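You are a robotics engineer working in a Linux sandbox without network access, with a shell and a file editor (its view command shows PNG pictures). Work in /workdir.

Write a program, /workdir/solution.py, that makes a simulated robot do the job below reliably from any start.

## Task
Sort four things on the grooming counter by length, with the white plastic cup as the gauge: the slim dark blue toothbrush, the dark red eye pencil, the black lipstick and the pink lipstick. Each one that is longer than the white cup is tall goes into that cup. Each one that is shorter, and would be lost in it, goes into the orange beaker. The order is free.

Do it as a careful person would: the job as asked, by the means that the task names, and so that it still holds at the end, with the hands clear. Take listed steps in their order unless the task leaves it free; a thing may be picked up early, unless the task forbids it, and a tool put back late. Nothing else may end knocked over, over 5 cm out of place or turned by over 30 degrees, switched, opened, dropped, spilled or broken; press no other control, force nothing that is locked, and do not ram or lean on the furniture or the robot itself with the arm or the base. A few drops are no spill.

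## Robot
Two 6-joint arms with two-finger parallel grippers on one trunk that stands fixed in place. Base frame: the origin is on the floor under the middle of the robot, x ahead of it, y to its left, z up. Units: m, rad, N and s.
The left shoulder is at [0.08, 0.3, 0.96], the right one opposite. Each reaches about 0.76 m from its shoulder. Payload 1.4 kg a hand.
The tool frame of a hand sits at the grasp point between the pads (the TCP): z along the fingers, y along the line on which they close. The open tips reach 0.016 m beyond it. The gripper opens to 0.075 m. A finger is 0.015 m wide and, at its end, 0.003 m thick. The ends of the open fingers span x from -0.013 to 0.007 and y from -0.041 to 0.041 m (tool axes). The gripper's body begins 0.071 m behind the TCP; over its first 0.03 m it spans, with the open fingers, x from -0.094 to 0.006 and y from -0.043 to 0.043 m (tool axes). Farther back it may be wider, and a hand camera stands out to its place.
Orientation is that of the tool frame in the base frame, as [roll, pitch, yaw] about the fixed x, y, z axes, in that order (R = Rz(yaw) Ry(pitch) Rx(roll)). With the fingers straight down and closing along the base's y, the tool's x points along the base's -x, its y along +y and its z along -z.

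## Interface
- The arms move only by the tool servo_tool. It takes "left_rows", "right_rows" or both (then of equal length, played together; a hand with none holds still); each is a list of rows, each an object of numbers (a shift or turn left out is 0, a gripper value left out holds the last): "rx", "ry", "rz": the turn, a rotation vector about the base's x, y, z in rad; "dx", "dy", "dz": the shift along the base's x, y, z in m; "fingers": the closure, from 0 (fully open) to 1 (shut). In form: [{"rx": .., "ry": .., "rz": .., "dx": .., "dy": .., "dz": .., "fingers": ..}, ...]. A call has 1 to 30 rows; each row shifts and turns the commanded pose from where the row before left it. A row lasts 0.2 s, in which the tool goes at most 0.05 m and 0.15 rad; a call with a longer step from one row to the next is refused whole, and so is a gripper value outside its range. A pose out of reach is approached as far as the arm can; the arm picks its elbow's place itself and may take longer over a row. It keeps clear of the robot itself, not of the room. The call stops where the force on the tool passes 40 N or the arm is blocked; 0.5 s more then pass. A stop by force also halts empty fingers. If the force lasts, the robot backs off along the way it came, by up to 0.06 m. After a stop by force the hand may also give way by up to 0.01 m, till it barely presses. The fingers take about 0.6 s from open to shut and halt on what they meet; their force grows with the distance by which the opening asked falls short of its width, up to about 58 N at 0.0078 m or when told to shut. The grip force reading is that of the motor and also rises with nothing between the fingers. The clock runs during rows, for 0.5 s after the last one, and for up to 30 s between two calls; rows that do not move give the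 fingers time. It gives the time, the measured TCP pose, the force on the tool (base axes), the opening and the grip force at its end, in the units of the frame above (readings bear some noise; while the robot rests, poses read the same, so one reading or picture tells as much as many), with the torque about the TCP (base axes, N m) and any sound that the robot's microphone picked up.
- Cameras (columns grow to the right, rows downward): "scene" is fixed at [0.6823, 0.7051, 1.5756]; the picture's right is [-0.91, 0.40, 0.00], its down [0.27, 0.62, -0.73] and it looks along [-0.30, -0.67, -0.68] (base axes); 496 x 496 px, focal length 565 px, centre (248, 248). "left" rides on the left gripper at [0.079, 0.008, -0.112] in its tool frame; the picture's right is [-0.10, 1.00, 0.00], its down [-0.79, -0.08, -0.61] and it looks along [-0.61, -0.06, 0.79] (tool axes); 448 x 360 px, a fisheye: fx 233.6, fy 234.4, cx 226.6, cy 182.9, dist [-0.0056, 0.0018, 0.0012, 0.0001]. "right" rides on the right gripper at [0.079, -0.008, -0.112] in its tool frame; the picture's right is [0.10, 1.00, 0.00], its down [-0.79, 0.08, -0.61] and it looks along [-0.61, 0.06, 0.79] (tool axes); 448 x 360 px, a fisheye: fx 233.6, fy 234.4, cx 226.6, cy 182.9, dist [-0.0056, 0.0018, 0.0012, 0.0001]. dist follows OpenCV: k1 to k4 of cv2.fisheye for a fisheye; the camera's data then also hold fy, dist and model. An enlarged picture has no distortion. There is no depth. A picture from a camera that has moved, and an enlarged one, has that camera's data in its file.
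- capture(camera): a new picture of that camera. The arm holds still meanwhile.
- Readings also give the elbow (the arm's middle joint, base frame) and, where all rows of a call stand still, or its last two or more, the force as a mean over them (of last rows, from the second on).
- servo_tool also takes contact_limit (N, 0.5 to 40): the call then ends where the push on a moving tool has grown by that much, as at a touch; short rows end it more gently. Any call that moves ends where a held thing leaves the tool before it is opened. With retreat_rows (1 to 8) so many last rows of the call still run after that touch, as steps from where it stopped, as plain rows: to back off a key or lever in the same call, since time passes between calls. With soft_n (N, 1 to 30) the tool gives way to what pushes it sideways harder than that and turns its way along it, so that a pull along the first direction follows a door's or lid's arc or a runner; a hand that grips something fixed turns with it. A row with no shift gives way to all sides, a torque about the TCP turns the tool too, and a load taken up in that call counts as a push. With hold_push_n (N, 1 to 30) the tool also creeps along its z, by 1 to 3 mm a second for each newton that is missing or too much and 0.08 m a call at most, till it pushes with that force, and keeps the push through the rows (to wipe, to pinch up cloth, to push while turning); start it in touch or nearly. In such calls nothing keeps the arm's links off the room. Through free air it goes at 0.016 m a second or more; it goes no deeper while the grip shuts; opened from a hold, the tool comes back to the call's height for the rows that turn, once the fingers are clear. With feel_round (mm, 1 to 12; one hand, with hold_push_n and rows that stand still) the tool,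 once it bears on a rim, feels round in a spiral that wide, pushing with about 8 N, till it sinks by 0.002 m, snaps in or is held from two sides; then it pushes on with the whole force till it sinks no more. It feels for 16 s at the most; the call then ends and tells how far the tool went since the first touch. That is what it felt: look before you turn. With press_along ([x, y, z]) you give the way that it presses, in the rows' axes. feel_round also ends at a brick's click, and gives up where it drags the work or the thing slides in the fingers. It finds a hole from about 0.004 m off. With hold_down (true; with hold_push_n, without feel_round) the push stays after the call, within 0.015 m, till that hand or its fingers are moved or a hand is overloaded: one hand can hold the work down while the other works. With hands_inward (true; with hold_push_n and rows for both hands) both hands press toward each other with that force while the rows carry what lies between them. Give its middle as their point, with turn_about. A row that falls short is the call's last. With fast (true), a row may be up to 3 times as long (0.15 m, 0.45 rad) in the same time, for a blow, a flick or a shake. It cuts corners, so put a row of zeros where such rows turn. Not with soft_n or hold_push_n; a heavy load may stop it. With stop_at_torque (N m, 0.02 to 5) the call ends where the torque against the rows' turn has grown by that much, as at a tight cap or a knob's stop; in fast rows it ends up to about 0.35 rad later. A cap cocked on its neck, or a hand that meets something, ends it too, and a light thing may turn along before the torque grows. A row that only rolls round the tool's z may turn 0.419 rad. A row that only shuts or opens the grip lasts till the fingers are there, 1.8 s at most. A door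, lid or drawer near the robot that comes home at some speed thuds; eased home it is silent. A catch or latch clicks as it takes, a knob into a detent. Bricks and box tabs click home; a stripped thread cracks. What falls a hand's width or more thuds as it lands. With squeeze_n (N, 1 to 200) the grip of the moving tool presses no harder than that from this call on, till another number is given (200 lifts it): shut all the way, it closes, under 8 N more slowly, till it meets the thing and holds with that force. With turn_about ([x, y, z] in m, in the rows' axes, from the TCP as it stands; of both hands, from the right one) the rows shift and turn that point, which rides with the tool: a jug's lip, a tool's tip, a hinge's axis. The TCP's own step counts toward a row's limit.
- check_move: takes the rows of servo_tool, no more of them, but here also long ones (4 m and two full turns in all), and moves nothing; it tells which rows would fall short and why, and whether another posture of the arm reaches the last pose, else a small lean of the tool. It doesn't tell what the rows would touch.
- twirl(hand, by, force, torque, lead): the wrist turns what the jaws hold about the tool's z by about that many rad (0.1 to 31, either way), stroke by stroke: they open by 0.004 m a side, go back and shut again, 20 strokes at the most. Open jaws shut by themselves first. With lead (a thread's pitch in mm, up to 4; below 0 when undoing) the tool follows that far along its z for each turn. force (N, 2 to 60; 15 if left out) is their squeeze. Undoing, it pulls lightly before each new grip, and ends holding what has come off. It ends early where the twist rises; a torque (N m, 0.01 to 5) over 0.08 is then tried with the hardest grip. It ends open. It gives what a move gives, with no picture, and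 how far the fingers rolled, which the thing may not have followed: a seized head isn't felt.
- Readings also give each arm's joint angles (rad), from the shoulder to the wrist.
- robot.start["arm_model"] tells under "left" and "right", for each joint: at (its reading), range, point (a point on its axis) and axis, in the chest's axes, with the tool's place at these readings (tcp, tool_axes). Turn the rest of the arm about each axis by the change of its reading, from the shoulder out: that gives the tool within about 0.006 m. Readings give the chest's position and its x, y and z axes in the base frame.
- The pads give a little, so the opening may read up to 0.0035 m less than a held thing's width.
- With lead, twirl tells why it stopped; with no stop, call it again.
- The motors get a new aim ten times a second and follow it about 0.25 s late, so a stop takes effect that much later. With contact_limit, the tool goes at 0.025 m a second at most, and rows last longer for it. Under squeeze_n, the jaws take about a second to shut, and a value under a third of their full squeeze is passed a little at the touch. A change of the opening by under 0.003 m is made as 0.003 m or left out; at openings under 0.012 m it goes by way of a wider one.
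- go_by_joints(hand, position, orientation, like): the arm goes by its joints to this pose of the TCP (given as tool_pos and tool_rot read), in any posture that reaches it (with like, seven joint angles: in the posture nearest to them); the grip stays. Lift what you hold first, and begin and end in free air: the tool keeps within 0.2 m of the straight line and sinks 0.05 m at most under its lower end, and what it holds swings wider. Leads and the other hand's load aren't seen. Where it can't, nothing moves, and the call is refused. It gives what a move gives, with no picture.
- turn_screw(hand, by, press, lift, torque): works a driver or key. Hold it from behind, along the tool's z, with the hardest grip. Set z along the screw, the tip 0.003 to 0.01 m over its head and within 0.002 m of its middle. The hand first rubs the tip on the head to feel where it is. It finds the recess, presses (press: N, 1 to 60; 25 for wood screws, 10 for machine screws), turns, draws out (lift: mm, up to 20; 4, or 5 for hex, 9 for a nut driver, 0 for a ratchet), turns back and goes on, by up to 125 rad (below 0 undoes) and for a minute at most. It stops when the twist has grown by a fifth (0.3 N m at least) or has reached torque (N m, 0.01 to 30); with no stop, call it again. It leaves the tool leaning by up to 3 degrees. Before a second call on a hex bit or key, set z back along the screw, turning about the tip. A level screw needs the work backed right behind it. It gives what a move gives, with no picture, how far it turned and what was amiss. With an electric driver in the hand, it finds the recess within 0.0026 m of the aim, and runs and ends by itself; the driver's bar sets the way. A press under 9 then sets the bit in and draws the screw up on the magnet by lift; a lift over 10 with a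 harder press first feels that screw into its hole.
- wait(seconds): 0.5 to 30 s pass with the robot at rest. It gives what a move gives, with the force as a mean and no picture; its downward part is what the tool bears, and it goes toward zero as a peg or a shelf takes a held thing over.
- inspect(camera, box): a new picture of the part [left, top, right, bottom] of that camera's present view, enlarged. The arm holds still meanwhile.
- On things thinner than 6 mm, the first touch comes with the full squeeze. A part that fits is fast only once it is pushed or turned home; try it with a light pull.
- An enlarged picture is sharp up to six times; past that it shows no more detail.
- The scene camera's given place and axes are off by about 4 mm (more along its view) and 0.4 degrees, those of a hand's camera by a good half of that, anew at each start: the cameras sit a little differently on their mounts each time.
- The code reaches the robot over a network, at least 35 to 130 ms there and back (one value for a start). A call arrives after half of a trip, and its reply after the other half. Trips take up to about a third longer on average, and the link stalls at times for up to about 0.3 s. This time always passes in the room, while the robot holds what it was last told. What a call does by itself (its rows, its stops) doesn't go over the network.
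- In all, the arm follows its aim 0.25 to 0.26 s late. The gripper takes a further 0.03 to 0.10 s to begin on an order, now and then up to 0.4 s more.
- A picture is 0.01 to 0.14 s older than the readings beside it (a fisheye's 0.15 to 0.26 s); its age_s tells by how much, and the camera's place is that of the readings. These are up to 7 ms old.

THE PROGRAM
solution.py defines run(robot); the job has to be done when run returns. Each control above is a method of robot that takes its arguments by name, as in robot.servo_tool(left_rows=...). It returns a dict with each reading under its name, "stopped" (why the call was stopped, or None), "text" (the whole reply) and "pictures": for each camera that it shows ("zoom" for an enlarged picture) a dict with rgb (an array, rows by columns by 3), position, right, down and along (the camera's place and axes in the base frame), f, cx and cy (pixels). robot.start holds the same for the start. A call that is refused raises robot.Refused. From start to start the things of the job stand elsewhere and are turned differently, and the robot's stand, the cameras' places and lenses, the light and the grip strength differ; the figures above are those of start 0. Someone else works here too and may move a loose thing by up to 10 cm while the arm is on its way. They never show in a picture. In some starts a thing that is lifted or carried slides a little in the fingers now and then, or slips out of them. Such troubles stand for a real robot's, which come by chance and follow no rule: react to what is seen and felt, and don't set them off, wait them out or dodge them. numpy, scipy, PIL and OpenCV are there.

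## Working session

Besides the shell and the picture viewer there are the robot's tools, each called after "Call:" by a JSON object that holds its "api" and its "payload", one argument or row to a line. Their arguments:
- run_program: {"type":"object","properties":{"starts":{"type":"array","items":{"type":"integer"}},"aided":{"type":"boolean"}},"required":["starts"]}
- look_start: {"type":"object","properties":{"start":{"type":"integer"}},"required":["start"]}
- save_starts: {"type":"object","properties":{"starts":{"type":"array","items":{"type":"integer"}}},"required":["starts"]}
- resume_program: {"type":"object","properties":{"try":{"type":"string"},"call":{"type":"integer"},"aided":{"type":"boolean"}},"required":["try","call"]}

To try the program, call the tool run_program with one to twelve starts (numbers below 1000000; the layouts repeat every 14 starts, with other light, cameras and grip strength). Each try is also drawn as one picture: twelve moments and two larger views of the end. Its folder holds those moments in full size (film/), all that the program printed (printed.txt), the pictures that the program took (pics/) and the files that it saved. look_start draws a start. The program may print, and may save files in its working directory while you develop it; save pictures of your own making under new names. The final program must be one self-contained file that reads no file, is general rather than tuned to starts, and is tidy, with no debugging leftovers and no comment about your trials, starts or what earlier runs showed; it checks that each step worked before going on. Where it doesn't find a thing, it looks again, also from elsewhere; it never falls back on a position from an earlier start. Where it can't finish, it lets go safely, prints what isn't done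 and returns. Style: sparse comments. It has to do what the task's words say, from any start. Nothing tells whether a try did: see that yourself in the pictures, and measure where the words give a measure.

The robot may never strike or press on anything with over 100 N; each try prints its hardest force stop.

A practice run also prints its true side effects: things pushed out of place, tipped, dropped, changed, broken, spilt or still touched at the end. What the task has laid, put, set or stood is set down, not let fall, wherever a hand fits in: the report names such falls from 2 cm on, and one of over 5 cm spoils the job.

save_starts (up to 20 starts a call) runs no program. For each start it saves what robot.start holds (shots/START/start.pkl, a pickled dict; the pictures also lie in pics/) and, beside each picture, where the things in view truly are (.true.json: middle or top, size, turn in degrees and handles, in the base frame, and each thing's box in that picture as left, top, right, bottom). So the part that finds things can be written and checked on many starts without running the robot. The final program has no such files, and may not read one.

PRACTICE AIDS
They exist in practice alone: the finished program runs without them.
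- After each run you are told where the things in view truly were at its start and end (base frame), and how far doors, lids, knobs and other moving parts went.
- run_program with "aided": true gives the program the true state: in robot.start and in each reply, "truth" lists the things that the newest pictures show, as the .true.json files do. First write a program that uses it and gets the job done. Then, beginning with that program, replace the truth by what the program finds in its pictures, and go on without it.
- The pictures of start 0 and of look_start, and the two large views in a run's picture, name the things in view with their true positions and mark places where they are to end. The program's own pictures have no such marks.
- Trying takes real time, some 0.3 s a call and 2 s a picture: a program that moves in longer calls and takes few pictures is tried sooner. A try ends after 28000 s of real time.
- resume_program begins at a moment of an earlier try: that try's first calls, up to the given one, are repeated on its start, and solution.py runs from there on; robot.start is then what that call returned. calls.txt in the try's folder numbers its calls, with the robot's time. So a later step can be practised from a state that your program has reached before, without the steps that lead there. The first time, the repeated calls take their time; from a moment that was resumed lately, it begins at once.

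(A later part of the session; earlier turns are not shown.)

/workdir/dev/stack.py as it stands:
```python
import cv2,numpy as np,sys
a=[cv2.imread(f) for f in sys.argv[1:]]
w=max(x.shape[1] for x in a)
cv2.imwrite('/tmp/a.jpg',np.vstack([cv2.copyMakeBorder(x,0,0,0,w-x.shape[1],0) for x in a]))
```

Call:
{"api": "run_program", "payload": {
  "starts": [204,210,211,212,213,214,215,216,217,218,219,220]
}}

```text
start 204: the simulator could not run this start; take another

start 210: the program ran to its end; ended at 370 s after 197 calls; force stops 0; side effects: none; picture: runs/017_start210/film.png
truly, at the start (base frame, m): eye pencil middle [0.503, -0.157, 0.854], turned -121.0 degrees; rinsing cup middle [0.642, 0.176, 0.898], turned 117.0 degrees; lipstick middle [0.61, -0.173, 0.882], turned 90.0 degrees; measuring beaker middle [0.631, -0.052, 0.89], turned -137.0 degrees; lipstick middle [0.54, 0.017, 0.882], turned 90.0 degrees; spare toothbrush middle [0.511, 0.35, 0.858], turned 120.0 degrees; lipstick cap middle [0.61, -0.173, 0.901], turned 90.0 degrees; lipstick cap middle [0.54, 0.017, 0.901], turned 90.0 degrees; gel brush middle [0.735, -0.311, 0.856], turned -92.0 degrees; brush soap bottle middle [0.78, 0.3, 0.906], turned -90.0 degrees; electric toothbrush power button middle [0.763, 0.41, 0.94], slid to -0.0 (shut 0.0, open 0.002); brush soap bottle pump middle [0.774, 0.3, 0.99], slid to -0.0 (shut 0.0, open 0.014); rechargeable battery middle [0.76, 0.157, 0.875], turned 90.0 degrees; electric toothbrush middle [0.78, 0.41, 0.95], turned -90.0 degrees; rechargeable battery middle [0.75, 0.107, 0.875], turned 90.0 degrees; bath thermometer middle [0.801, -0.329, 0.856], turned -88.0 degrees
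truly, at the end (base frame, m): eye pencil middle [0.657, 0.174, 0.91], turned -25.0 degrees; rinsing cup middle [0.642, 0.176, 0.898], turned 117.0 degrees; measuring beaker middle [0.629, -0.051, 0.89], turned -137.0 degrees; spare toothbrush middle [0.659, 0.169, 0.938], turned -130.0 degrees; lipstick cap middle [0.619, -0.054, 0.905], turned 100.0 degrees; lipstick cap middle [0.643, -0.045, 0.905], turned 88.0 degrees; brush soap bottle pump middle [0.774, 0.3, 0.99], slid to -0.0 (shut 0.0, open 0.014)
truly, parts that move: electric toothbrush power button slides from 0 (shut) to 2 (open) mm: -0 at the start, -0 to -0 on the way, -0 at the end; brush soap bottle pump slides from 0 (shut) to 14 (open) mm: -0 at the start, -0 to -0 on the way, -0 at the end; toothbrush head turns from 0 (shut) to 360 (open) degrees: -0 at the start, -0 to -0 on the way, -0 at the end; nail drawer slides from 0 (shut) to 400 (open) mm: 0 at the start, 0 to 0 on the way, 0 at the end; dental drawer slides from 0 (shut) to 400 (open) mm: 0 at the start, 0 to 0 on the way, 0 at the end; bath thermometer power button slides from 0 (shut) to 2 (open) mm: -0 at the start, -0 to -0 on the way, -0 at the end; UV sanitiser start button slides from 0 (shut) to 3 (open) mm: -0 at the start, -0 to -0 on the way, -0 at the end; water flosser power button slides from 0 (shut) to 3 (open) mm: -0 at the start, -0 to -0 on the way, -0 at the end
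calls 197 clock 364.7 cpu 120

start 211: the program ran to its end; ended at 309 s after 170 calls; force stops 0; side effects: none; picture: runs/017_start211/film.png
truly, at the start (base frame, m): eye pencil middle [0.466, -0.078, 0.854], turned 90.0 degrees; rinsing cup middle [0.616, 0.127, 0.898], turned 102.0 degrees; lipstick middle [0.556, -0.14, 0.882], turned 90.0 degrees; measuring beaker middle [0.581, -0.034, 0.89], turned -43.0 degrees; lipstick middle [0.486, 0.05, 0.882], turned 90.0 degrees; spare toothbrush middle [0.535, 0.275, 0.858], turned 106.0 degrees; lipstick cap middle [0.556, -0.14, 0.901], turned 90.0 degrees; lipstick cap middle [0.486, 0.05, 0.901], turned 90.0 degrees; rechargeable battery middle [0.706, 0.19, 0.875], turned 90.0 degrees; rechargeable battery middle [0.696, 0.14, 0.875], turned 90.0 degrees; gel brush middle [0.735, -0.311, 0.856], turned -92.0 degrees; brush soap bottle middle [0.78, 0.3, 0.906], turned -90.0 degrees; electric toothbrush power button middle [0.763, 0.41, 0.94], slid to -0.0 (shut 0.0, open 0.002); brush soap bottle pump middle [0.774, 0.3, 0.99], slid to -0.0 (shut 0.0, open 0.014); mouth guard middle [0.746, -0.11, 0.86], turned 90.0 degrees; electric toothbrush middle [0.78, 0.41, 0.95], turned -90.0 degrees
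truly, at the end (base frame, m): eye pencil middle [0.622, 0.134, 0.907], turned 15.0 degrees; rinsing cup middle [0.616, 0.127, 0.898], turned 102.0 degrees; measuring beaker middle [0.581, -0.034, 0.89], turned -43.0 degrees; lipstick middle [0.594, -0.027, 0.886], turned 73.0 degrees; spare toothbrush middle [0.595, 0.145, 0.935], turned -55.0 degrees; lipstick cap middle [0.563, -0.043, 0.905], turned 105.0 degrees; lipstick cap middle [0.594, -0.027, 0.905], turned 73.0 degrees; rechargeable battery middle [0.706, 0.19, 0.875], turned 90.0 degrees; rechargeable battery middle [0.696, 0.14, 0.875], turned 90.0 degrees; brush soap bottle pump middle [0.774, 0.3, 0.99], slid to -0.0 (shut 0.0, open 0.014)
truly, parts that move: electric toothbrush power button slides from 0 (shut) to 2 (open) mm: -0 at the start, -0 to -0 on the way, -0 at the end; brush soap bottle pump slides from 0 (shut) to 14 (open) mm: -0 at the start, -0 to -0 on the way, -0 at the end; nail drawer slides from 0 (shut) to 400 (open) mm: 0 at the start, 0 to 0 on the way, 0 at the end; dental drawer slides from 0 (shut) to 400 (open) mm: 0 at the start, 0 to 0 on the way, 0 at the end; bath thermometer power button slides from 0 (shut) to 2 (open) mm: -0 at the start, -0 to -0 on the way, -0 at the end; spares drawer slides from 0 (shut) to 400 (open) mm: 0 at the start, 0 to 0 on the way, 0 at the end; toothbrush head turns from 0 (shut) to 360 (open) degrees: -0 at the start, -0 to -0 on the way, -0 at the end; make-up drawer slides from 0 (shut) to 400 (open) mm: 0 at the start, 0 to 0 on the way, 0 at the end
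calls 170 clock 303.4 cpu 107

start 212: the program ran to its end; ended at 543 s after 278 calls; force stops 0; side effects: none; picture: runs/017_start212/film.png
truly, at the start (base frame, m): eye pencil middle [0.522, -0.169, 0.854], turned -141.0 degrees; rinsing cup middle [0.686, 0.114, 0.898], turned -79.0 degrees; lipstick middle [0.628, -0.19, 0.882], turned 90.0 degrees; measuring beaker middle [0.629, -0.057, 0.89], turned 94.0 degrees; lipstick middle [0.558, 0.0, 0.882], turned 90.0 degrees; spare toothbrush middle [0.512, 0.206, 0.858], turned 57.0 degrees; lipstick cap middle [0.628, -0.19, 0.901], turned 90.0 degrees; lipstick cap middle [0.558, 0.0, 0.901], turned 90.0 degrees; gel brush middle [0.735, -0.361, 0.856], turned -92.0 degrees; electric toothbrush power button middle [0.763, 0.36, 0.94], slid to -0.0 (shut 0.0, open 0.002); brush soap bottle middle [0.78, 0.25, 0.906], turned -90.0 degrees; electric toothbrush middle [0.78, 0.36, 0.95], turned -90.0 degrees; brush soap bottle pump middle [0.774, 0.25, 0.99], slid to -0.0 (shut 0.0, open 0.014); make-up drawer middle [0.681, 0.517, 0.707], slid to 0.0 (shut 0.0, open 0.4); bath thermometer middle [0.801, -0.379, 0.856], turned -88.0 degrees; rechargeable battery middle [0.778, 0.14, 0.875], turned 90.0 degrees
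truly, at the end (base frame, m): eye pencil middle [0.707, 0.112, 0.912], turned 176.0 degrees; rinsing cup middle [0.686, 0.114, 0.898], turned -79.0 degrees; measuring beaker middle [0.623, -0.057, 0.89], turned 93.0 degrees; spare toothbrush middle [0.689, 0.09, 0.936], turned -159.0 degrees; lipstick cap middle [0.607, -0.06, 0.905], turned 90.0 degrees; lipstick cap middle [0.636, -0.052, 0.905], turned 79.0 degrees; brush soap bottle pump middle [0.774, 0.25, 0.99], slid to -0.0 (shut 0.0, open 0.014)
truly, parts that move: electric toothbrush power button slides from 0 (shut) to 2 (open) mm: -0 at the start, -0 to -0 on the way, -0 at the end; brush soap bottle pump slides from 0 (shut) to 14 (open) mm: -0 at the start, -0 to -0 on the way, -0 at the end; make-up drawer slides from 0 (shut) to 400 (open) mm: 0 at the start, 0 to 0 on the way, 0 at the end; dental drawer slides from 0 (shut) to 400 (open) mm: 0 at the start, 0 to 0 on the way, 0 at the end; toothbrush head turns from 0 (shut) to 360 (open) degrees: -0 at the start, -0 to -0 on the way, -0 at the end; bath thermometer power button slides from 0 (shut) to 2 (open) mm: -0 at the start, -0 to -0 on the way, -0 at the end; water flosser power button slides from 0 (shut) to 3 (open) mm: -0 at the start, -0 to -0 on the way, -0 at the end; facial steamer switch turns from 0 (shut) to 24 (open) degrees: -0 at the start, -0 to -0 on the way, -0 at the end
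calls 278 clock 538.0 cpu 152

start 213: the program ran to its end; ended at 257 s after 153 calls; force stops 0; side effects: none; picture: runs/017_start213/film.png
truly, at the start (base frame, m): eye pencil middle [0.527, -0.064, 0.854], turned 74.0 degrees; rinsing cup middle [0.673, 0.173, 0.898], turned -7.0 degrees; lipstick middle [0.647, -0.14, 0.882], turned 90.0 degrees; measuring beaker middle [0.697, -0.023, 0.89], turned 110.0 degrees; lipstick middle [0.577, 0.05, 0.882], turned 90.0 degrees; spare toothbrush middle [0.544, 0.32, 0.858], turned -141.0 degrees; lipstick cap middle [0.647, -0.14, 0.901], turned 90.0 degrees; lipstick cap middle [0.577, 0.05, 0.901], turned 90.0 degrees; gel brush middle [0.735, -0.311, 0.856], turned -92.0 degrees; brush soap bottle middle [0.78, 0.3, 0.906], turned -90.0 degrees; electric toothbrush power button middle [0.763, 0.41, 0.94], slid to -0.0 (shut 0.0, open 0.002); brush soap bottle pump middle [0.774, 0.3, 0.99], slid to -0.0 (shut 0.0, open 0.014); electric toothbrush middle [0.78, 0.41, 0.95], turned -90.0 degrees; bath thermometer middle [0.801, -0.329, 0.856], turned -88.0 degrees; rechargeable battery middle [0.797, 0.19, 0.875], turned 90.0 degrees; rechargeable battery middle [0.787, 0.14, 0.875], turned 90.0 degrees
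truly, at the end (base frame, m): eye pencil middle [0.686, 0.166, 0.908], turned -80.0 degrees; rinsing cup middle [0.673, 0.173, 0.898], turned -7.0 degrees; measuring beaker middle [0.696, -0.023, 0.89], turned 111.0 degrees; spare toothbrush middle [0.698, 0.173, 0.934], turned -5.0 degrees; brush soap bottle pump middle [0.774, 0.3, 0.99], slid to -0.0 (shut 0.0, open 0.014); lipstick cap middle [0.687, -0.023, 0.905], turned 74.0 degrees
truly, parts that move: electric toothbrush power button slides from 0 (shut) to 2 (open) mm: -0 at the start, -0 to -0 on the way, -0 at the end; brush soap bottle pump slides from 0 (shut) to 14 (open) mm: -0 at the start, -0 to -0 on the way, -0 at the end; toothbrush head turns from 0 (shut) to 360 (open) degrees: -0 at the start, -0 to -0 on the way, -0 at the end; nail drawer slides from 0 (shut) to 400 (open) mm: 0 at the start, 0 to 0 on the way, 0 at the end; dental drawer slides from 0 (shut) to 400 (open) mm: 0 at the start, 0 to 0 on the way, 0 at the end; UV sanitiser start button slides from 0 (shut) to 3 (open) mm: -0 at the start, -0 to -0 on the way, -0 at the end; ultrasonic cleaner lid turns from 0 (shut) to 105 (open) degrees: -0 at the start, -0 to -0 on the way, -0 at the end; bath thermometer power button slides from 0 (shut) to 2 (open) mm: -0 at the start, -0 to -0 on the way, -0 at the end
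calls 153 clock 248.2 cpu 99

start 214: the program ran to its end; ended at 360 s after 200 calls; force stops 0; side effects: none; picture: runs/017_start214/film.png
truly, at the start (base frame, m): eye pencil middle [0.522, -0.165, 0.854], turned -175.0 degrees; rinsing cup middle [0.688, 0.055, 0.898], turned -91.0 degrees; lipstick middle [0.658, -0.24, 0.882], turned 90.0 degrees; measuring beaker middle [0.691, -0.113, 0.89], turned 157.0 degrees; lipstick middle [0.588, -0.05, 0.882], turned 90.0 degrees; spare toothbrush middle [0.517, 0.172, 0.858], turned 96.0 degrees; lipstick cap middle [0.658, -0.24, 0.901], turned 90.0 degrees; lipstick cap middle [0.588, -0.05, 0.901], turned 90.0 degrees; gel brush middle [0.735, -0.411, 0.856], turned -92.0 degrees; electric toothbrush power button middle [0.763, 0.31, 0.94], slid to -0.0 (shut 0.0, open 0.002); make-up drawer middle [0.681, 0.467, 0.707], slid to 0.0 (shut 0.0, open 0.4); electric toothbrush middle [0.78, 0.31, 0.95], turned -90.0 degrees; dental drawer middle [0.681, -0.108, 0.707], slid to 0.0 (shut 0.0, open 0.4); brush soap bottle middle [0.78, 0.2, 0.906], turned -90.0 degrees; brush soap bottle pump middle [0.774, 0.2, 0.99], slid to -0.0 (shut 0.0, open 0.014); toothbrush head middle [0.772, 0.31, 1.047], turned to -0.0 degrees (shut 0.0, open 360.0)
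truly, at the end (base frame, m): eye pencil middle [0.698, 0.057, 0.907], turned 48.0 degrees; rinsing cup middle [0.688, 0.055, 0.898], turned -91.0 degrees; measuring beaker middle [0.684, -0.115, 0.89], turned 157.0 degrees; spare toothbrush middle [0.7, 0.079, 0.935], turned -122.0 degrees; lipstick cap middle [0.674, -0.119, 0.905], turned 77.0 degrees; lipstick cap middle [0.699, -0.113, 0.905], turned 86.0 degrees; toothbrush head middle [0.772, 0.31, 1.047], turned to -0.0 degrees (shut 0.0, open 360.0); brush soap bottle pump middle [0.774, 0.2, 0.99], slid to -0.0 (shut 0.0, open 0.014)
truly, parts that move: electric toothbrush power button slides from 0 (shut) to 2 (open) mm: -0 at the start, -0 to -0 on the way, -0 at the end; make-up drawer slides from 0 (shut) to 400 (open) mm: 0 at the start, 0 to 0 on the way, 0 at the end; dental drawer slides from 0 (shut) to 400 (open) mm: 0 at the start, 0 to 0 on the way, 0 at the end; brush soap bottle pump slides from 0 (shut) to 14 (open) mm: -0 at the start, -0 to -0 on the way, -0 at the end; toothbrush head turns from 0 (shut) to 360 (open) degrees: -0 at the start, -0 to -0 on the way, -0 at the end; bath thermometer power button slides from 0 (shut) to 2 (open) mm: -0 at the start, -0 to -0 on the way, -0 at the end; UV sanitiser start button slides from 0 (shut) to 3 (open) mm: -0 at the start, -0 to -0 on the way, -0 at the end; ultrasonic cleaner lid turns from 0 (shut) to 105 (open) degrees: -0 at the start, -0 to -0 on the way, -0 at the end
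calls 200 clock 354.7 cpu 114

start 215: the program ran to its end; ended at 333 s after 191 calls; force stops 0; side effects: none; picture: runs/017_start215/film.png
truly, at the start (base frame, m): eye pencil middle [0.529, -0.184, 0.854], turned 73.0 degrees; rinsing cup middle [0.683, 0.078, 0.898], turned -1.0 degrees; lipstick middle [0.61, -0.204, 0.882], turned 90.0 degrees; measuring beaker middle [0.614, -0.027, 0.89], turned -3.0 degrees; lipstick middle [0.54, -0.014, 0.882], turned 90.0 degrees; spare toothbrush middle [0.551, 0.253, 0.858], turned 63.0 degrees; lipstick cap middle [0.61, -0.204, 0.901], turned 90.0 degrees; lipstick cap middle [0.54, -0.014, 0.901], turned 90.0 degrees; gel brush middle [0.735, -0.411, 0.856], turned -92.0 degrees; electric toothbrush power button middle [0.763, 0.31, 0.94], slid to -0.0 (shut 0.0, open 0.002); make-up drawer middle [0.681, 0.467, 0.707], slid to 0.0 (shut 0.0, open 0.4); dental drawer middle [0.681, -0.108, 0.707], slid to 0.0 (shut 0.0, open 0.4); electric toothbrush middle [0.78, 0.31, 0.95], turned -90.0 degrees; brush soap bottle middle [0.78, 0.2, 0.906], turned -90.0 degrees; rechargeable battery middle [0.76, 0.126, 0.875], turned 90.0 degrees; brush soap bottle pump middle [0.774, 0.2, 0.99], slid to -0.0 (shut 0.0, open 0.014)
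truly, at the end (base frame, m): eye pencil middle [0.688, 0.093, 0.908], turned 15.0 degrees; rinsing cup middle [0.683, 0.078, 0.898], turned -1.0 degrees; measuring beaker middle [0.61, -0.025, 0.89], turned -2.0 degrees; spare toothbrush middle [0.686, 0.053, 0.934], turned -115.0 degrees; lipstick cap middle [0.596, -0.025, 0.905], turned 99.0 degrees; lipstick cap middle [0.627, -0.031, 0.905], turned 90.0 degrees; toothbrush head middle [0.772, 0.31, 1.047], turned to -0.0 degrees (shut 0.0, open 360.0); brush soap bottle pump middle [0.774, 0.2, 0.99], slid to -0.0 (shut 0.0, open 0.014)
truly, parts that move: electric toothbrush power button slides from 0 (shut) to 2 (open) mm: -0 at the start, -0 to -0 on the way, -0 at the end; make-up drawer slides from 0 (shut) to 400 (open) mm: 0 at the start, 0 to 0 on the way, 0 at the end; dental drawer slides from 0 (shut) to 400 (open) mm: 0 at the start, 0 to 0 on the way, 0 at the end; brush soap bottle pump slides from 0 (shut) to 14 (open) mm: -0 at the start, -0 to -0 on the way, -0 at the end; toothbrush head turns from 0 (shut) to 360 (open) degrees: -0 at the start, -0 to -0 on the way, -0 at the end; UV sanitiser start button slides from 0 (shut) to 3 (open) mm: -0 at the start, -0 to -0 on the way, -0 at the end; water flosser power button slides from 0 (shut) to 3 (open) mm: -0 at the start, -0 to -0 on the way, -0 at the end
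calls 191 clock 327.3 cpu 116

start 216: the simulator could not run this start; take another

start 217: the program ran to its end; ended at 357 s after 195 calls; force stops 0; side effects: none; picture: runs/017_start217/film.png
truly, at the start (base frame, m): eye pencil middle [0.467, -0.078, 0.854], turned 90.0 degrees; rinsing cup middle [0.619, 0.141, 0.898], turned -87.0 degrees; lipstick middle [0.557, -0.14, 0.882], turned 90.0 degrees; measuring beaker middle [0.569, -0.053, 0.89], turned -143.0 degrees; lipstick middle [0.487, 0.05, 0.882], turned 90.0 degrees; spare toothbrush middle [0.479, 0.334, 0.858], turned 8.0 degrees; lipstick cap middle [0.557, -0.14, 0.901], turned 90.0 degrees; lipstick cap middle [0.487, 0.05, 0.901], turned 90.0 degrees; rechargeable battery middle [0.707, 0.19, 0.875], turned 90.0 degrees; rechargeable battery middle [0.697, 0.14, 0.875], turned 90.0 degrees; brush soap bottle middle [0.78, 0.3, 0.906], turned -90.0 degrees; brush soap bottle pump middle [0.774, 0.3, 0.99], slid to -0.0 (shut 0.0, open 0.014); mouth guard middle [0.747, -0.11, 0.86], turned 90.0 degrees; electric toothbrush middle [0.78, 0.41, 0.95], turned -90.0 degrees; make-up drawer middle [0.681, 0.567, 0.707], slid to 0.0 (shut 0.0, open 0.4); jewellery tray middle [0.747, -0.05, 0.858], turned -90.0 degrees
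truly, at the end (base frame, m): eye pencil middle [0.617, 0.133, 0.907], turned -82.0 degrees; rinsing cup middle [0.619, 0.141, 0.898], turned -87.0 degrees; lipstick middle [0.553, -0.064, 0.886], turned 79.0 degrees; measuring beaker middle [0.569, -0.053, 0.89], turned -143.0 degrees; lipstick middle [0.579, -0.047, 0.886], turned 74.0 degrees; spare toothbrush middle [0.629, 0.119, 0.937], turned -165.0 degrees; lipstick cap middle [0.553, -0.064, 0.905], turned 79.0 degrees; lipstick cap middle [0.579, -0.047, 0.905], turned 74.0 degrees; rechargeable battery middle [0.707, 0.19, 0.875], turned 90.0 degrees; rechargeable battery middle [0.697, 0.14, 0.875], turned 90.0 degrees; brush soap bottle pump middle [0.774, 0.3, 0.99], slid to -0.0 (shut 0.0, open 0.014)
truly, parts that move: brush soap bottle pump slides from 0 (shut) to 14 (open) mm: -0 at the start, -0 to -0 on the way, -0 at the end; make-up drawer slides from 0 (shut) to 400 (open) mm: 0 at the start, 0 to 0 on the way, 0 at the end; nail drawer slides from 0 (shut) to 400 (open) mm: 0 at the start, 0 to 0 on the way, 0 at the end; dental drawer slides from 0 (shut) to 400 (open) mm: 0 at the start, 0 to 0 on the way, 0 at the end; bath thermometer power button slides from 0 (shut) to 2 (open) mm: -0 at the start, -0 to -0 on the way, -0 at the end; UV sanitiser start button slides from 0 (shut) to 3 (open) mm: -0 at the start, -0 to -0 on the way, -0 at the end; electric toothbrush power button slides from 0 (shut) to 2 (open) mm: -0 at the start, -0 to -0 on the way, -0 at the end
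calls 195 clock 352.0 cpu 123

start 218: the program ran to its end; ended at 307 s after 179 calls; force stops 0; side effects: none; picture: runs/017_start218/film.png
truly, at the start (base frame, m): eye pencil middle [0.511, -0.082, 0.854], turned 18.0 degrees; rinsing cup middle [0.604, 0.197, 0.898], turned -106.0 degrees; lipstick middle [0.564, -0.14, 0.882], turned 90.0 degrees; measuring beaker middle [0.618, 0.028, 0.89], turned 14.0 degrees; lipstick middle [0.494, 0.05, 0.882], turned 90.0 degrees; spare toothbrush middle [0.51, 0.336, 0.858], turned 122.0 degrees; lipstick cap middle [0.564, -0.14, 0.901], turned 90.0 degrees; lipstick cap middle [0.494, 0.05, 0.901], turned 90.0 degrees; rechargeable battery middle [0.714, 0.19, 0.875], turned 90.0 degrees; gel brush middle [0.735, -0.311, 0.856], turned -92.0 degrees; rechargeable battery middle [0.704, 0.14, 0.875], turned 90.0 degrees; brush soap bottle middle [0.78, 0.3, 0.906], turned -90.0 degrees; electric toothbrush power button middle [0.763, 0.41, 0.94], slid to -0.0 (shut 0.0, open 0.002); brush soap bottle pump middle [0.774, 0.3, 0.99], slid to -0.0 (shut 0.0, open 0.014); electric toothbrush middle [0.78, 0.41, 0.95], turned -90.0 degrees; mouth guard middle [0.754, -0.11, 0.86], turned 90.0 degrees
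truly, at the end (base frame, m): eye pencil middle [0.614, 0.2, 0.907], turned 59.0 degrees; rinsing cup middle [0.604, 0.197, 0.898], turned -106.0 degrees; lipstick middle [0.605, 0.019, 0.886], turned 87.0 degrees; measuring beaker middle [0.618, 0.027, 0.89], turned 12.0 degrees; lipstick middle [0.632, 0.02, 0.886], turned 110.0 degrees; spare toothbrush middle [0.616, 0.175, 0.935], turned -85.0 degrees; lipstick cap middle [0.605, 0.019, 0.905], turned 87.0 degrees; lipstick cap middle [0.632, 0.02, 0.905], turned 110.0 degrees; rechargeable battery middle [0.714, 0.19, 0.875], turned 90.0 degrees; rechargeable battery middle [0.704, 0.14, 0.875], turned 90.0 degrees; brush soap bottle pump middle [0.774, 0.3, 0.99], slid to -0.0 (shut 0.0, open 0.014)
truly, parts that move: electric toothbrush power button slides from 0 (shut) to 2 (open) mm: -0 at the start, -0 to -0 on the way, -0 at the end; brush soap bottle pump slides from 0 (shut) to 14 (open) mm: -0 at the start, -0 to -0 on the way, -0 at the end; nail drawer slides from 0 (shut) to 400 (open) mm: 0 at the start, 0 to 0 on the way, 0 at the end; dental drawer slides from 0 (shut) to 400 (open) mm: 0 at the start, 0 to 0 on the way, 0 at the end; toothbrush head turns from 0 (shut) to 360 (open) degrees: -0 at the start, -0 to -0 on the way, -0 at the end; make-up drawer slides from 0 (shut) to 400 (open) mm: 0 at the start, 0 to 0 on the way, 0 at the end
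calls 179 clock 301.4 cpu 113

start 219: the simulator could not run this start; take another

start 220: the program ran to its end; ended at 301 s after 175 calls; force stops 0; side effects: none; picture: runs/017_start220/film.png
truly, at the start (base frame, m): eye pencil middle [0.5, -0.11, 0.854], turned 150.0 degrees; rinsing cup middle [0.667, 0.131, 0.898], turned 48.0 degrees; lipstick middle [0.61, -0.155, 0.882], turned 90.0 degrees; measuring beaker middle [0.63, -0.043, 0.89], turned -27.0 degrees; lipstick middle [0.54, 0.035, 0.882], turned 90.0 degrees; spare toothbrush middle [0.516, 0.269, 0.858], turned 100.0 degrees; lipstick cap middle [0.61, -0.155, 0.901], turned 90.0 degrees; lipstick cap middle [0.54, 0.035, 0.901], turned 90.0 degrees; gel brush middle [0.735, -0.361, 0.856], turned -92.0 degrees; electric toothbrush power button middle [0.763, 0.36, 0.94], slid to -0.0 (shut 0.0, open 0.002); rechargeable battery middle [0.76, 0.175, 0.875], turned 90.0 degrees; brush soap bottle middle [0.78, 0.25, 0.906], turned -90.0 degrees; electric toothbrush middle [0.78, 0.36, 0.95], turned -90.0 degrees; brush soap bottle pump middle [0.774, 0.25, 0.99], slid to -0.0 (shut 0.0, open 0.014); rechargeable battery middle [0.75, 0.125, 0.875], turned 90.0 degrees; make-up drawer middle [0.681, 0.517, 0.707], slid to 0.0 (shut 0.0, open 0.4)
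truly, at the end (base frame, m): eye pencil middle [0.669, 0.121, 0.907], turned -113.0 degrees; rinsing cup middle [0.667, 0.131, 0.898], turned 48.0 degrees; measuring beaker middle [0.627, -0.043, 0.89], turned -28.0 degrees; lipstick middle [0.64, -0.034, 0.886], turned 71.0 degrees; spare toothbrush middle [0.692, 0.136, 0.935], turned -15.0 degrees; lipstick cap middle [0.617, -0.05, 0.905], turned 99.0 degrees; lipstick cap middle [0.64, -0.034, 0.905], turned 71.0 degrees; brush soap bottle pump middle [0.774, 0.25, 0.99], slid to -0.0 (shut 0.0, open 0.014)
truly, parts that move: electric toothbrush power button slides from 0 (shut) to 2 (open) mm: -0 at the start, -0 to -0 on the way, -0 at the end; brush soap bottle pump slides from 0 (shut) to 14 (open) mm: -0 at the start, -0 to -0 on the way, -0 at the end; make-up drawer slides from 0 (shut) to 400 (open) mm: 0 at the start, 0 to 0 on the way, 0 at the end; toothbrush head turns from 0 (shut) to 360 (open) degrees: -0 at the start, -0 to -0 on the way, -0 at the end; dental drawer slides from 0 (shut) to 400 (open) mm: 0 at the start, 0 to 0 on the way, 0 at the end; spares drawer slides from 0 (shut) to 400 (open) mm: 0 at the start, 0 to 0 on the way, 0 at the end
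calls 175 clock 294.5 cpu 111
```

```bash
cd /workdir; ls -d runs/017*; ls runs/017_start204 runs/017_start216 runs/017_start219 2>&1 | head -30; df -h /workdir /tmp | cat; du -sh runs; free -m; python dev/ev.py runs/017_start21[0-5] runs/017_start21[78] runs/017_start220
```

```text
runs/017_start204
runs/017_start210
runs/017_start211
runs/017_start212
runs/017_start213
runs/017_start214
runs/017_start215
runs/017_start216
runs/017_start217
runs/017_start218
runs/017_start219
runs/017_start220
runs/017_start204:
clutter.png
look01.jpg
look02.jpg
look03.jpg
look04.jpg
look05.jpg
look06.jpg
look07.jpg
look08.jpg
look09.jpg
look10.jpg
look11.jpg
look12.jpg
look13.jpg
look14.jpg
look15.jpg
look16.jpg
look17.jpg
look18.jpg
look19.jpg
look20.jpg
look21.jpg
look22.jpg
look23.jpg
look24.jpg
look25.jpg
pics
printed.txt
solution.py
Filesystem      Size  Used Avail Use% Mounted on
/dev/vda        252G   12G   70G  15% /
/dev/vda        252G   12G   70G  15% /
11G	runs
               total        used        free      shared  buff/cache   available
Mem:            3984         353        3371          13         500        3630
Swap:              0           0           0
017_start210 
   pin rD 1.0 {2:eye? 0.00} {3:bla? 0.00} {3:eye? 0.00} w=18.7 54/65 {5:eye? 0.00} 54/65 {6:bla? 0.00} {6:eye? 0.00} (c0.9 d2 o33) {7:pin<ora> 0.84} 
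   bla rD 2.8 {8:eye? 0.12} w=20.5 40/54 {11:eye? 0.00} 40/54 {12:eye? 0.00} (c2.6 d10 o30) {13:bla<ora> 0.45} 
   eye rRs 3.7 w=7.0 -47/59 {17:eye 0.73} 
   eye lD 2.1 w=7.3 74/107 (c1.7 d2 o26) {23:eye<whi> 0.80} 
   too lRs 1.6 w=9.0 -70/98 {27:too 0.77} 
   too lD 2.5 w=9.0 81/121 (c2.2 d2 o50) {33:too<whi> 0.76} {34:pin<ora> 0.69} {34:bla<ora> 0.30} {34:eye<whi> 0.36} {34:too<whi> 0.74}
017_start211 
   pin rD 0.9 w=20.1 50/61 (c1.1 d2 o30) {7:pin<ora> 0.67} 
   bla rD 2.3 w=20.1 42/60 (c2.6 d11 o30) {13:bla<ora> 0.70} 
   eye rD 4.8 {14:whi? 0.15} w=7.3 113/108 {17:too? 0.00} 113/108 {18:too? 0.00} (c2.1 d4 o47) {19:eye<whi> 0.79} 
   too lRs 5.2 w=9.6 -45/72 {23:too 0.76} 
   too rD 4.3 w=9.2 78/124 (c2.9 d2 o50) {29:too<whi> 0.58} {30:pin<ora> 0.74} {30:bla<ora> 0.56} {30:eye<whi> 0.53} {30:too<whi> 0.56}
017_start212 
   pin rD 1.3 w=18.8 56/65 (c1.1 d2 o30) {7:pin<ora> 0.60} 
   bla rD 1.9 w=19.6 43/60 (c2.0 d6 o30) {13:bla<ora> 0.53} 
   eye rRs 3.0 w=7.2 -68/83 {17:eye 0.73} 
   eye lD 3.5 <PICK None@113> 
   eye lR 3.8 {20:eye 0.69} w=6.8 133/57 {23:eye 0.67} 
   eye lRs 1.5 w=7.2 -75/73 {27:eye 0.65} 
   eye lDs 1.9 w=7.2 -72/26 (c1.3 d2 o17) {33:eye<whi> 0.52} 
   too lRs 2.4 w=9.2 -74/104 {37:too 0.71} 
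   too lD 3.5 w=9.2 78/134 78/133 (c2.1 d2 o50) {45:too<whi> 0.44} {46:pin<ora> 0.57} {46:bla<ora> 0.37} {46:eye<whi> 0.55} {46:too<whi> 0.35}
017_start213 
   pin rD 2.9 w=18.7 63/63 {4:bla? 0.14} 63/63 {5:bla? 0.00} 63/63 {6:bla? 0.00} (c2.4 d10 o30) {7:pin<ora> 0.84} 
   bla rD 3.5 w=19.0 66/65 (c2.4 d12 o30) {13:bla<ora> 0.53} 
   eye lD 5.5 w=6.5 64/100 (c1.8 d2 o17) {19:eye<whi> 0.73} 
   too lD 2.5 {21:too 0.68} <PICK None@116> 
   too lD 2.9 w=9.5 106/102 (c2.8 d2 o20) {27:too<whi> 0.70} {28:pin<ora> 0.40} {28:bla<ora> 0.43} {28:eye<whi> 0.65} {28:too<whi> 0.46}
017_start214 
   pin rD 2.2 w=20.0 56/62 (c1.4 d2 o30) {7:pin<ora> 0.82} 
   bla rD 2.6 w=18.6 50/59 (c2.5 d8 o30) {13:bla<ora> 0.59} 
   eye rRs 3.4 w=7.0 -57/74 {17:eye 0.77} 
   eye lD 2.7 w=7.2 69/105 (c1.9 d2 o17) {23:eye<whi> 0.37} 
   too lRs 2.1 w=9.0 -70/95 {27:too 0.75} 
   too lD 3.3 w=9.0 77/122 (c2.5 d2 o50) {33:too<whi> 0.61} {34:pin<ora> 0.56} {34:bla<ora> 0.52} {34:eye<whi> 0.18} {34:too<whi> 0.48}
017_start215 
   pin lD 1.1 {2:whi 0.58} w=18.7 46/63 {6:too? 0.13} (c1.2 d3 o30) {7:pin<ora> 0.75} 
   bla rD 3.2 w=20.2 57/60 (c2.6 d9 o30) {13:bla<ora> 0.45} 
   eye rD 6.5 w=6.8 <stopped in row 9 (right hand): the held thing left the tool; the comma@84> <INSERT False@84> {16:eye 0.77} 
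   eye rD 6.7 w=6.1 108/111 {21:too? 0.00} (c1.8 d2 o41) {22:eye<whi> 0.76} 
   too lRs 2.8 w=9.4 -66/106 {26:too 0.67} 
   too lD 4.4 w=9.2 69/114 (c3.5 d2 o50) {32:too<whi> 0.36} {33:pin<ora> 0.64} {33:bla<ora> 0.37} {33:eye<whi> 0.62} {33:too?<whi> 0.31}
017_start217 
   pin rD 0.9 w=18.9 55/65 (c0.9 d2 o33) {7:pin<ora> 0.44} 
   bla rD 4.2 w=20.1 46/61 (c3.0 d13 o30) {13:bla<ora> 0.16} 
   eye lD 3.6 {15:eye 0.73} <PICK None@82> 
   eye rR 7.0 w=7.1 132/51 {19:eye 0.71} 
   eye lD 2.5 w=7.1 92/122 67/133 63/131 (c1.3 d2 o47) {27:eye<whi> 0.59} 
   too lD 4.6 w=9.2 91/111 (c2.4 d2 o32) {33:too<whi> 0.27} {34:pin<ora> 0.50} {34:bla<ora> 0.11} {34:eye<whi> 0.24} {34:too<whi> 0.27}
017_start218 
   pin lD 1.2 w=20.8 43/54 (c1.4 d2 o30) {7:pin<ora> 0.77} 
   bla rD 3.3 w=18.4 47/59 (c3.4 d15 o36) {13:bla<ora> 0.46} 
   eye rD 5.3 w=6.8 117/113 {17:ora? 0.24} 117/113 (c2.1 d4 o47) {19:eye<whi> 0.63} 
   too lRs 1.2 w=8.8 -72/84 {23:too 0.74} 
   too lD 3.5 {25:too 0.76} <PICK None@142> 
   too lD 2.8 w=9.2 76/126 (c2.3 d2 o50) {31:too<whi> 0.73} {32:pin<ora> 0.74} {32:bla<ora> 0.46} {32:eye<whi> 0.62} {32:too<whi> 0.63}
017_start220 
   pin rD 1.3 w=20.2 42/57 (c1.3 d5 o30) {7:pin<ora> 0.61} 
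   bla rD 2.5 {8:eye? 0.00} w=20.6 47/59 (c2.5 d8 o30) {13:bla<ora> 0.44} 
   eye rD 4.8 w=7.0 69/120 69/122 {18:too? 0.00} 69/122 {19:too? 0.00} (c2.7 d2 o32) {20:eye<whi> 0.49} 
   too lRs 1.2 w=9.0 -75/97 {24:too 0.64} 
   too lD 3.2 w=9.8 76/123 (c2.5 d2 o50) {30:too<whi> 0.66} {31:pin<ora> 0.45} {31:bla<ora> 0.62} {31:eye<whi> 0.43} {31:too<whi> 0.49}
```

```bash
cd /workdir; for s in 204 216 219; do echo == $s; ls -la --time-style=full-iso runs/017_start$s | awk '{print $5,$7,$9}' | (head -5; echo ...; tail -7); cat runs/017_start$s/printed.txt; tail -7 runs/017_start$s/trace.txt | cut -c1-220; done; for s in 210 211 212 213 214 215 217 218 220; do stat -c '%y %n' runs/017_start$s/look01.jpg runs/017_start$s/film.png; done
```

```text
== 204
  
4096 15:54:26.173071678 .
4096 15:44:20.681098870 ..
12288 15:53:57.833072951 .link
3974 15:44:16.543230076 clutter.png
...
[127 215s]   glide l [ 350  240 1100] err [-0.9  1.   1.8]  F [1.9, -0.3, 2.4]
[132 216s] look23 1.8s too@[531 376 855] el-0 az123 x1.03 sc0.75
[132 216s] PLAN 1.2s toothbrush left D c=3.1 a=77 spin=-1 s=118 drop=2 lean=7
[134 230s]   glide l [512 404 952] err [-1.9  1.   1.9]  F [-5.8, -1.4, -0.7]
[137 230s] look24 0.9s 
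[139 237s]   glide l [515 400 913] err [-0.2  1.3  2.7]  F [0.4, 0.8, 1.6]
[142 237s] look25 1.6s 
== 216
  
4096 15:53:38.617073814 .
4096 15:44:20.681098870 ..
12288 15:54:02.037072762 .link
4138 15:44:16.535373391 clutter.png
...
[126 214s] SET_DOWN True
[127 221s]   glide l [ 350  240 1100] err [-2.7  0.8  0.9]  F [3.3, 0.1, 2.4]
[132 223s] look23 1.8s too@[529 277 855] el0 az-122 x1.03 sc0.66
[132 223s] PLAN 1.1s toothbrush left D c=3.9 a=67 spin=-0 s=125 drop=2 lean=-17
[134 235s]   glide l [505 238 950] err [-2.  -0.5 -2.4]  F [-5.2, 1.3, -0.7]
[137 235s] look24 1.9s 
[139 243s]   glide l [509 244 913] err [-1.6 -3.   0.5]  F [0.5, -0.6, 1.4]
== 219
  
4096 15:53:47.237073427 .
4096 15:44:20.681098870 ..
12288 15:54:02.037072762 .link
4402 15:44:13.579695980 clutter.png
...
[139 223s] look25 0.8s too?<lef>@[ 642   95 1027] el70 az64 x1.03 sc0.63 inhand a=67 s=131 y=0.0 w=9.8
[140 228s]   glide l [637  98 982] err [-0.5  1.1  1.6]  F [-5.9, 2.6, -1.4]
[143 228s] look26 0.7s too?<lef>@[640  89 947] el67 az45 x1.03 sc0.34 inhand a=67 s=131 y=0.0 w=9.8
[143 228s] LOWER True
[143 228s]   widest 20
[145 235s]   glide l [ 580  111 1068] err [ 1.6  1.3 -0.4]  F [1.1, 0.7, -1.2]
[145 235s] INSERT True
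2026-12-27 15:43:27.701101250 +0000 runs/017_start210/look01.jpg
1970-01-01 00:00:00.000000000 +0000 runs/017_start210/film.png
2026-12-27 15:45:02.821096978 +0000 runs/017_start211/look01.jpg
1970-01-01 00:00:00.000000000 +0000 runs/017_start211/film.png
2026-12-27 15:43:25.917101330 +0000 runs/017_start212/look01.jpg
1970-01-01 00:00:00.000000000 +0000 runs/017_start212/film.png
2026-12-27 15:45:00.157097097 +0000 runs/017_start213/look01.jpg
1970-01-01 00:00:00.000000000 +0000 runs/017_start213/film.png
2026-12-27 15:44:14.741099137 +0000 runs/017_start214/look01.jpg
1970-01-01 00:00:00.000000000 +0000 runs/017_start214/film.png
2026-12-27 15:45:00.417097086 +0000 runs/017_start215/look01.jpg
1970-01-01 00:00:00.000000000 +0000 runs/017_start215/film.png
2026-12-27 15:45:03.413096951 +0000 runs/017_start217/look01.jpg
1970-01-01 00:00:00.000000000 +0000 runs/017_start217/film.png
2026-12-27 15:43:25.409101352 +0000 runs/017_start218/look01.jpg
1970-01-01 00:00:00.000000000 +0000 runs/017_start218/film.png
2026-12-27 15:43:24.761101382 +0000 runs/017_start220/look01.jpg
1970-01-01 00:00:00.000000000 +0000 runs/017_start220/film.png
```

```bash
cd /workdir; grep -n "look1[4-9]\|look2[0-9]\|PLAN\|PICK\|laying\|shut" runs/017_start212/trace.txt | sed -n 7,44p | cut -c1-200; python dev/stack.py runs/017_start212/look17.jpg runs/017_start212/look18.jpg runs/017_start212/look20.jpg
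```

```text
51:[73 118s] PLAN 3.0s eye pencil right Rs c=3.0 a=112 spin=0 s=55 to=[518.3 -20.7] turn=-12
53:[77 126s] look14 0.5s 
55:[82 133s] look15 0.5s 
58:[85 142s]   shut w=7.2 f=37.7 [ 505.2 -184.   867.3]
59:[85 142s] PICK True
60:[85 142s]   laying c=0.0 [506.8 -27.  867.5]
62:[90 150s] look16 0.9s eye<rig>@[513 -23 899] el-0 az-153 x1.05 sc0.70 inhand a=-68 s=83 y=-0.6 w=7.2
63:[90 150s]   laying c=0.1 [505.6 -26.3 867.5]
69:[100 167s] look17 2.4s eye@[517 -19 854] el0 az-153 x1.05 sc0.73
70:[100 167s] PLAN 1.4s eye pencil left D c=3.5 a=75 spin=8 s=109 drop=2 lean=5
72:[105 181s] look18 0.7s 
74:[112 189s] look19 0.6s 
76:[113 193s] PICK None
77:[113 193s] PLAN 5.9s eye pencil left R c=3.8 a=132 spin=-5 s=55 to=[512.2 305. ] turn=-10
79:[118 211s] look20 0.8s eye@[527 -13 854] el-0 az27 x1.05 sc0.69
81:[123 216s] look21 0.8s 
84:[126 225s]   shut w=6.8 f=30.4 [514.3 -17.1 868.1]
85:[126 225s] PICK True
86:[126 225s]   laying c=0.0 [499.1 302.9 868.3]
88:[131 233s] look22 1.0s eye<lef>@[498 304 895] el-1 az18 x1.05 sc0.62 inhand a=133 s=57 y=1.2 w=6.8
89:[131 233s]   laying c=0.0 [501.6 301.5 866.4]
95:[141 250s] look23 4.0s eye@[502 303 854] el0 az-163 x1.05 sc0.67
96:[141 250s] PLAN 5.4s eye pencil left Rs c=1.5 a=105 spin=-2 s=64 to=[521.5 318.4] turn=48
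98:[145 265s] look24 0.8s 
100:[150 273s] look25 0.9s 
103:[153 284s]   shut w=7.2 f=34.8 [498.8 306.9 867.7]
104:[153 284s] PICK True
105:[153 284s]   laying c=0.3 [516.2 318.2 867.3]
107:[157 292s] look26 1.0s eye<lef>@[516 317 894] el1 az-114 x1.05 sc0.75 inhand a=-75 s=73 y=1.0 w=7.2
108:[157 292s]   laying c=0.4 [519.8 313.7 868.1]
114:[167 314s] look27 1.9s eye@[522 315 854] el0 az-115 x1.05 sc0.65
115:[167 314s] PLAN 2.3s eye pencil left Ds c=1.9 a=108 spin=-2 s=107 drop=2 lean=22
117:[171 330s] look28 0.6s 
119:[176 338s] look29 0.6s 
122:[179 348s]   shut w=7.2 f=40.4 [533.  354.7 868.7]
123:[179 348s] PICK True
138:[203 390s] PLAN 4.6s toothbrush left Rs c=2.4 a=107 spin=3 s=94 to=[531.1 327.5] turn=-31
145:[215 422s]   shut w=9.2 f=31.4 [505.  208.5 866.5]
```

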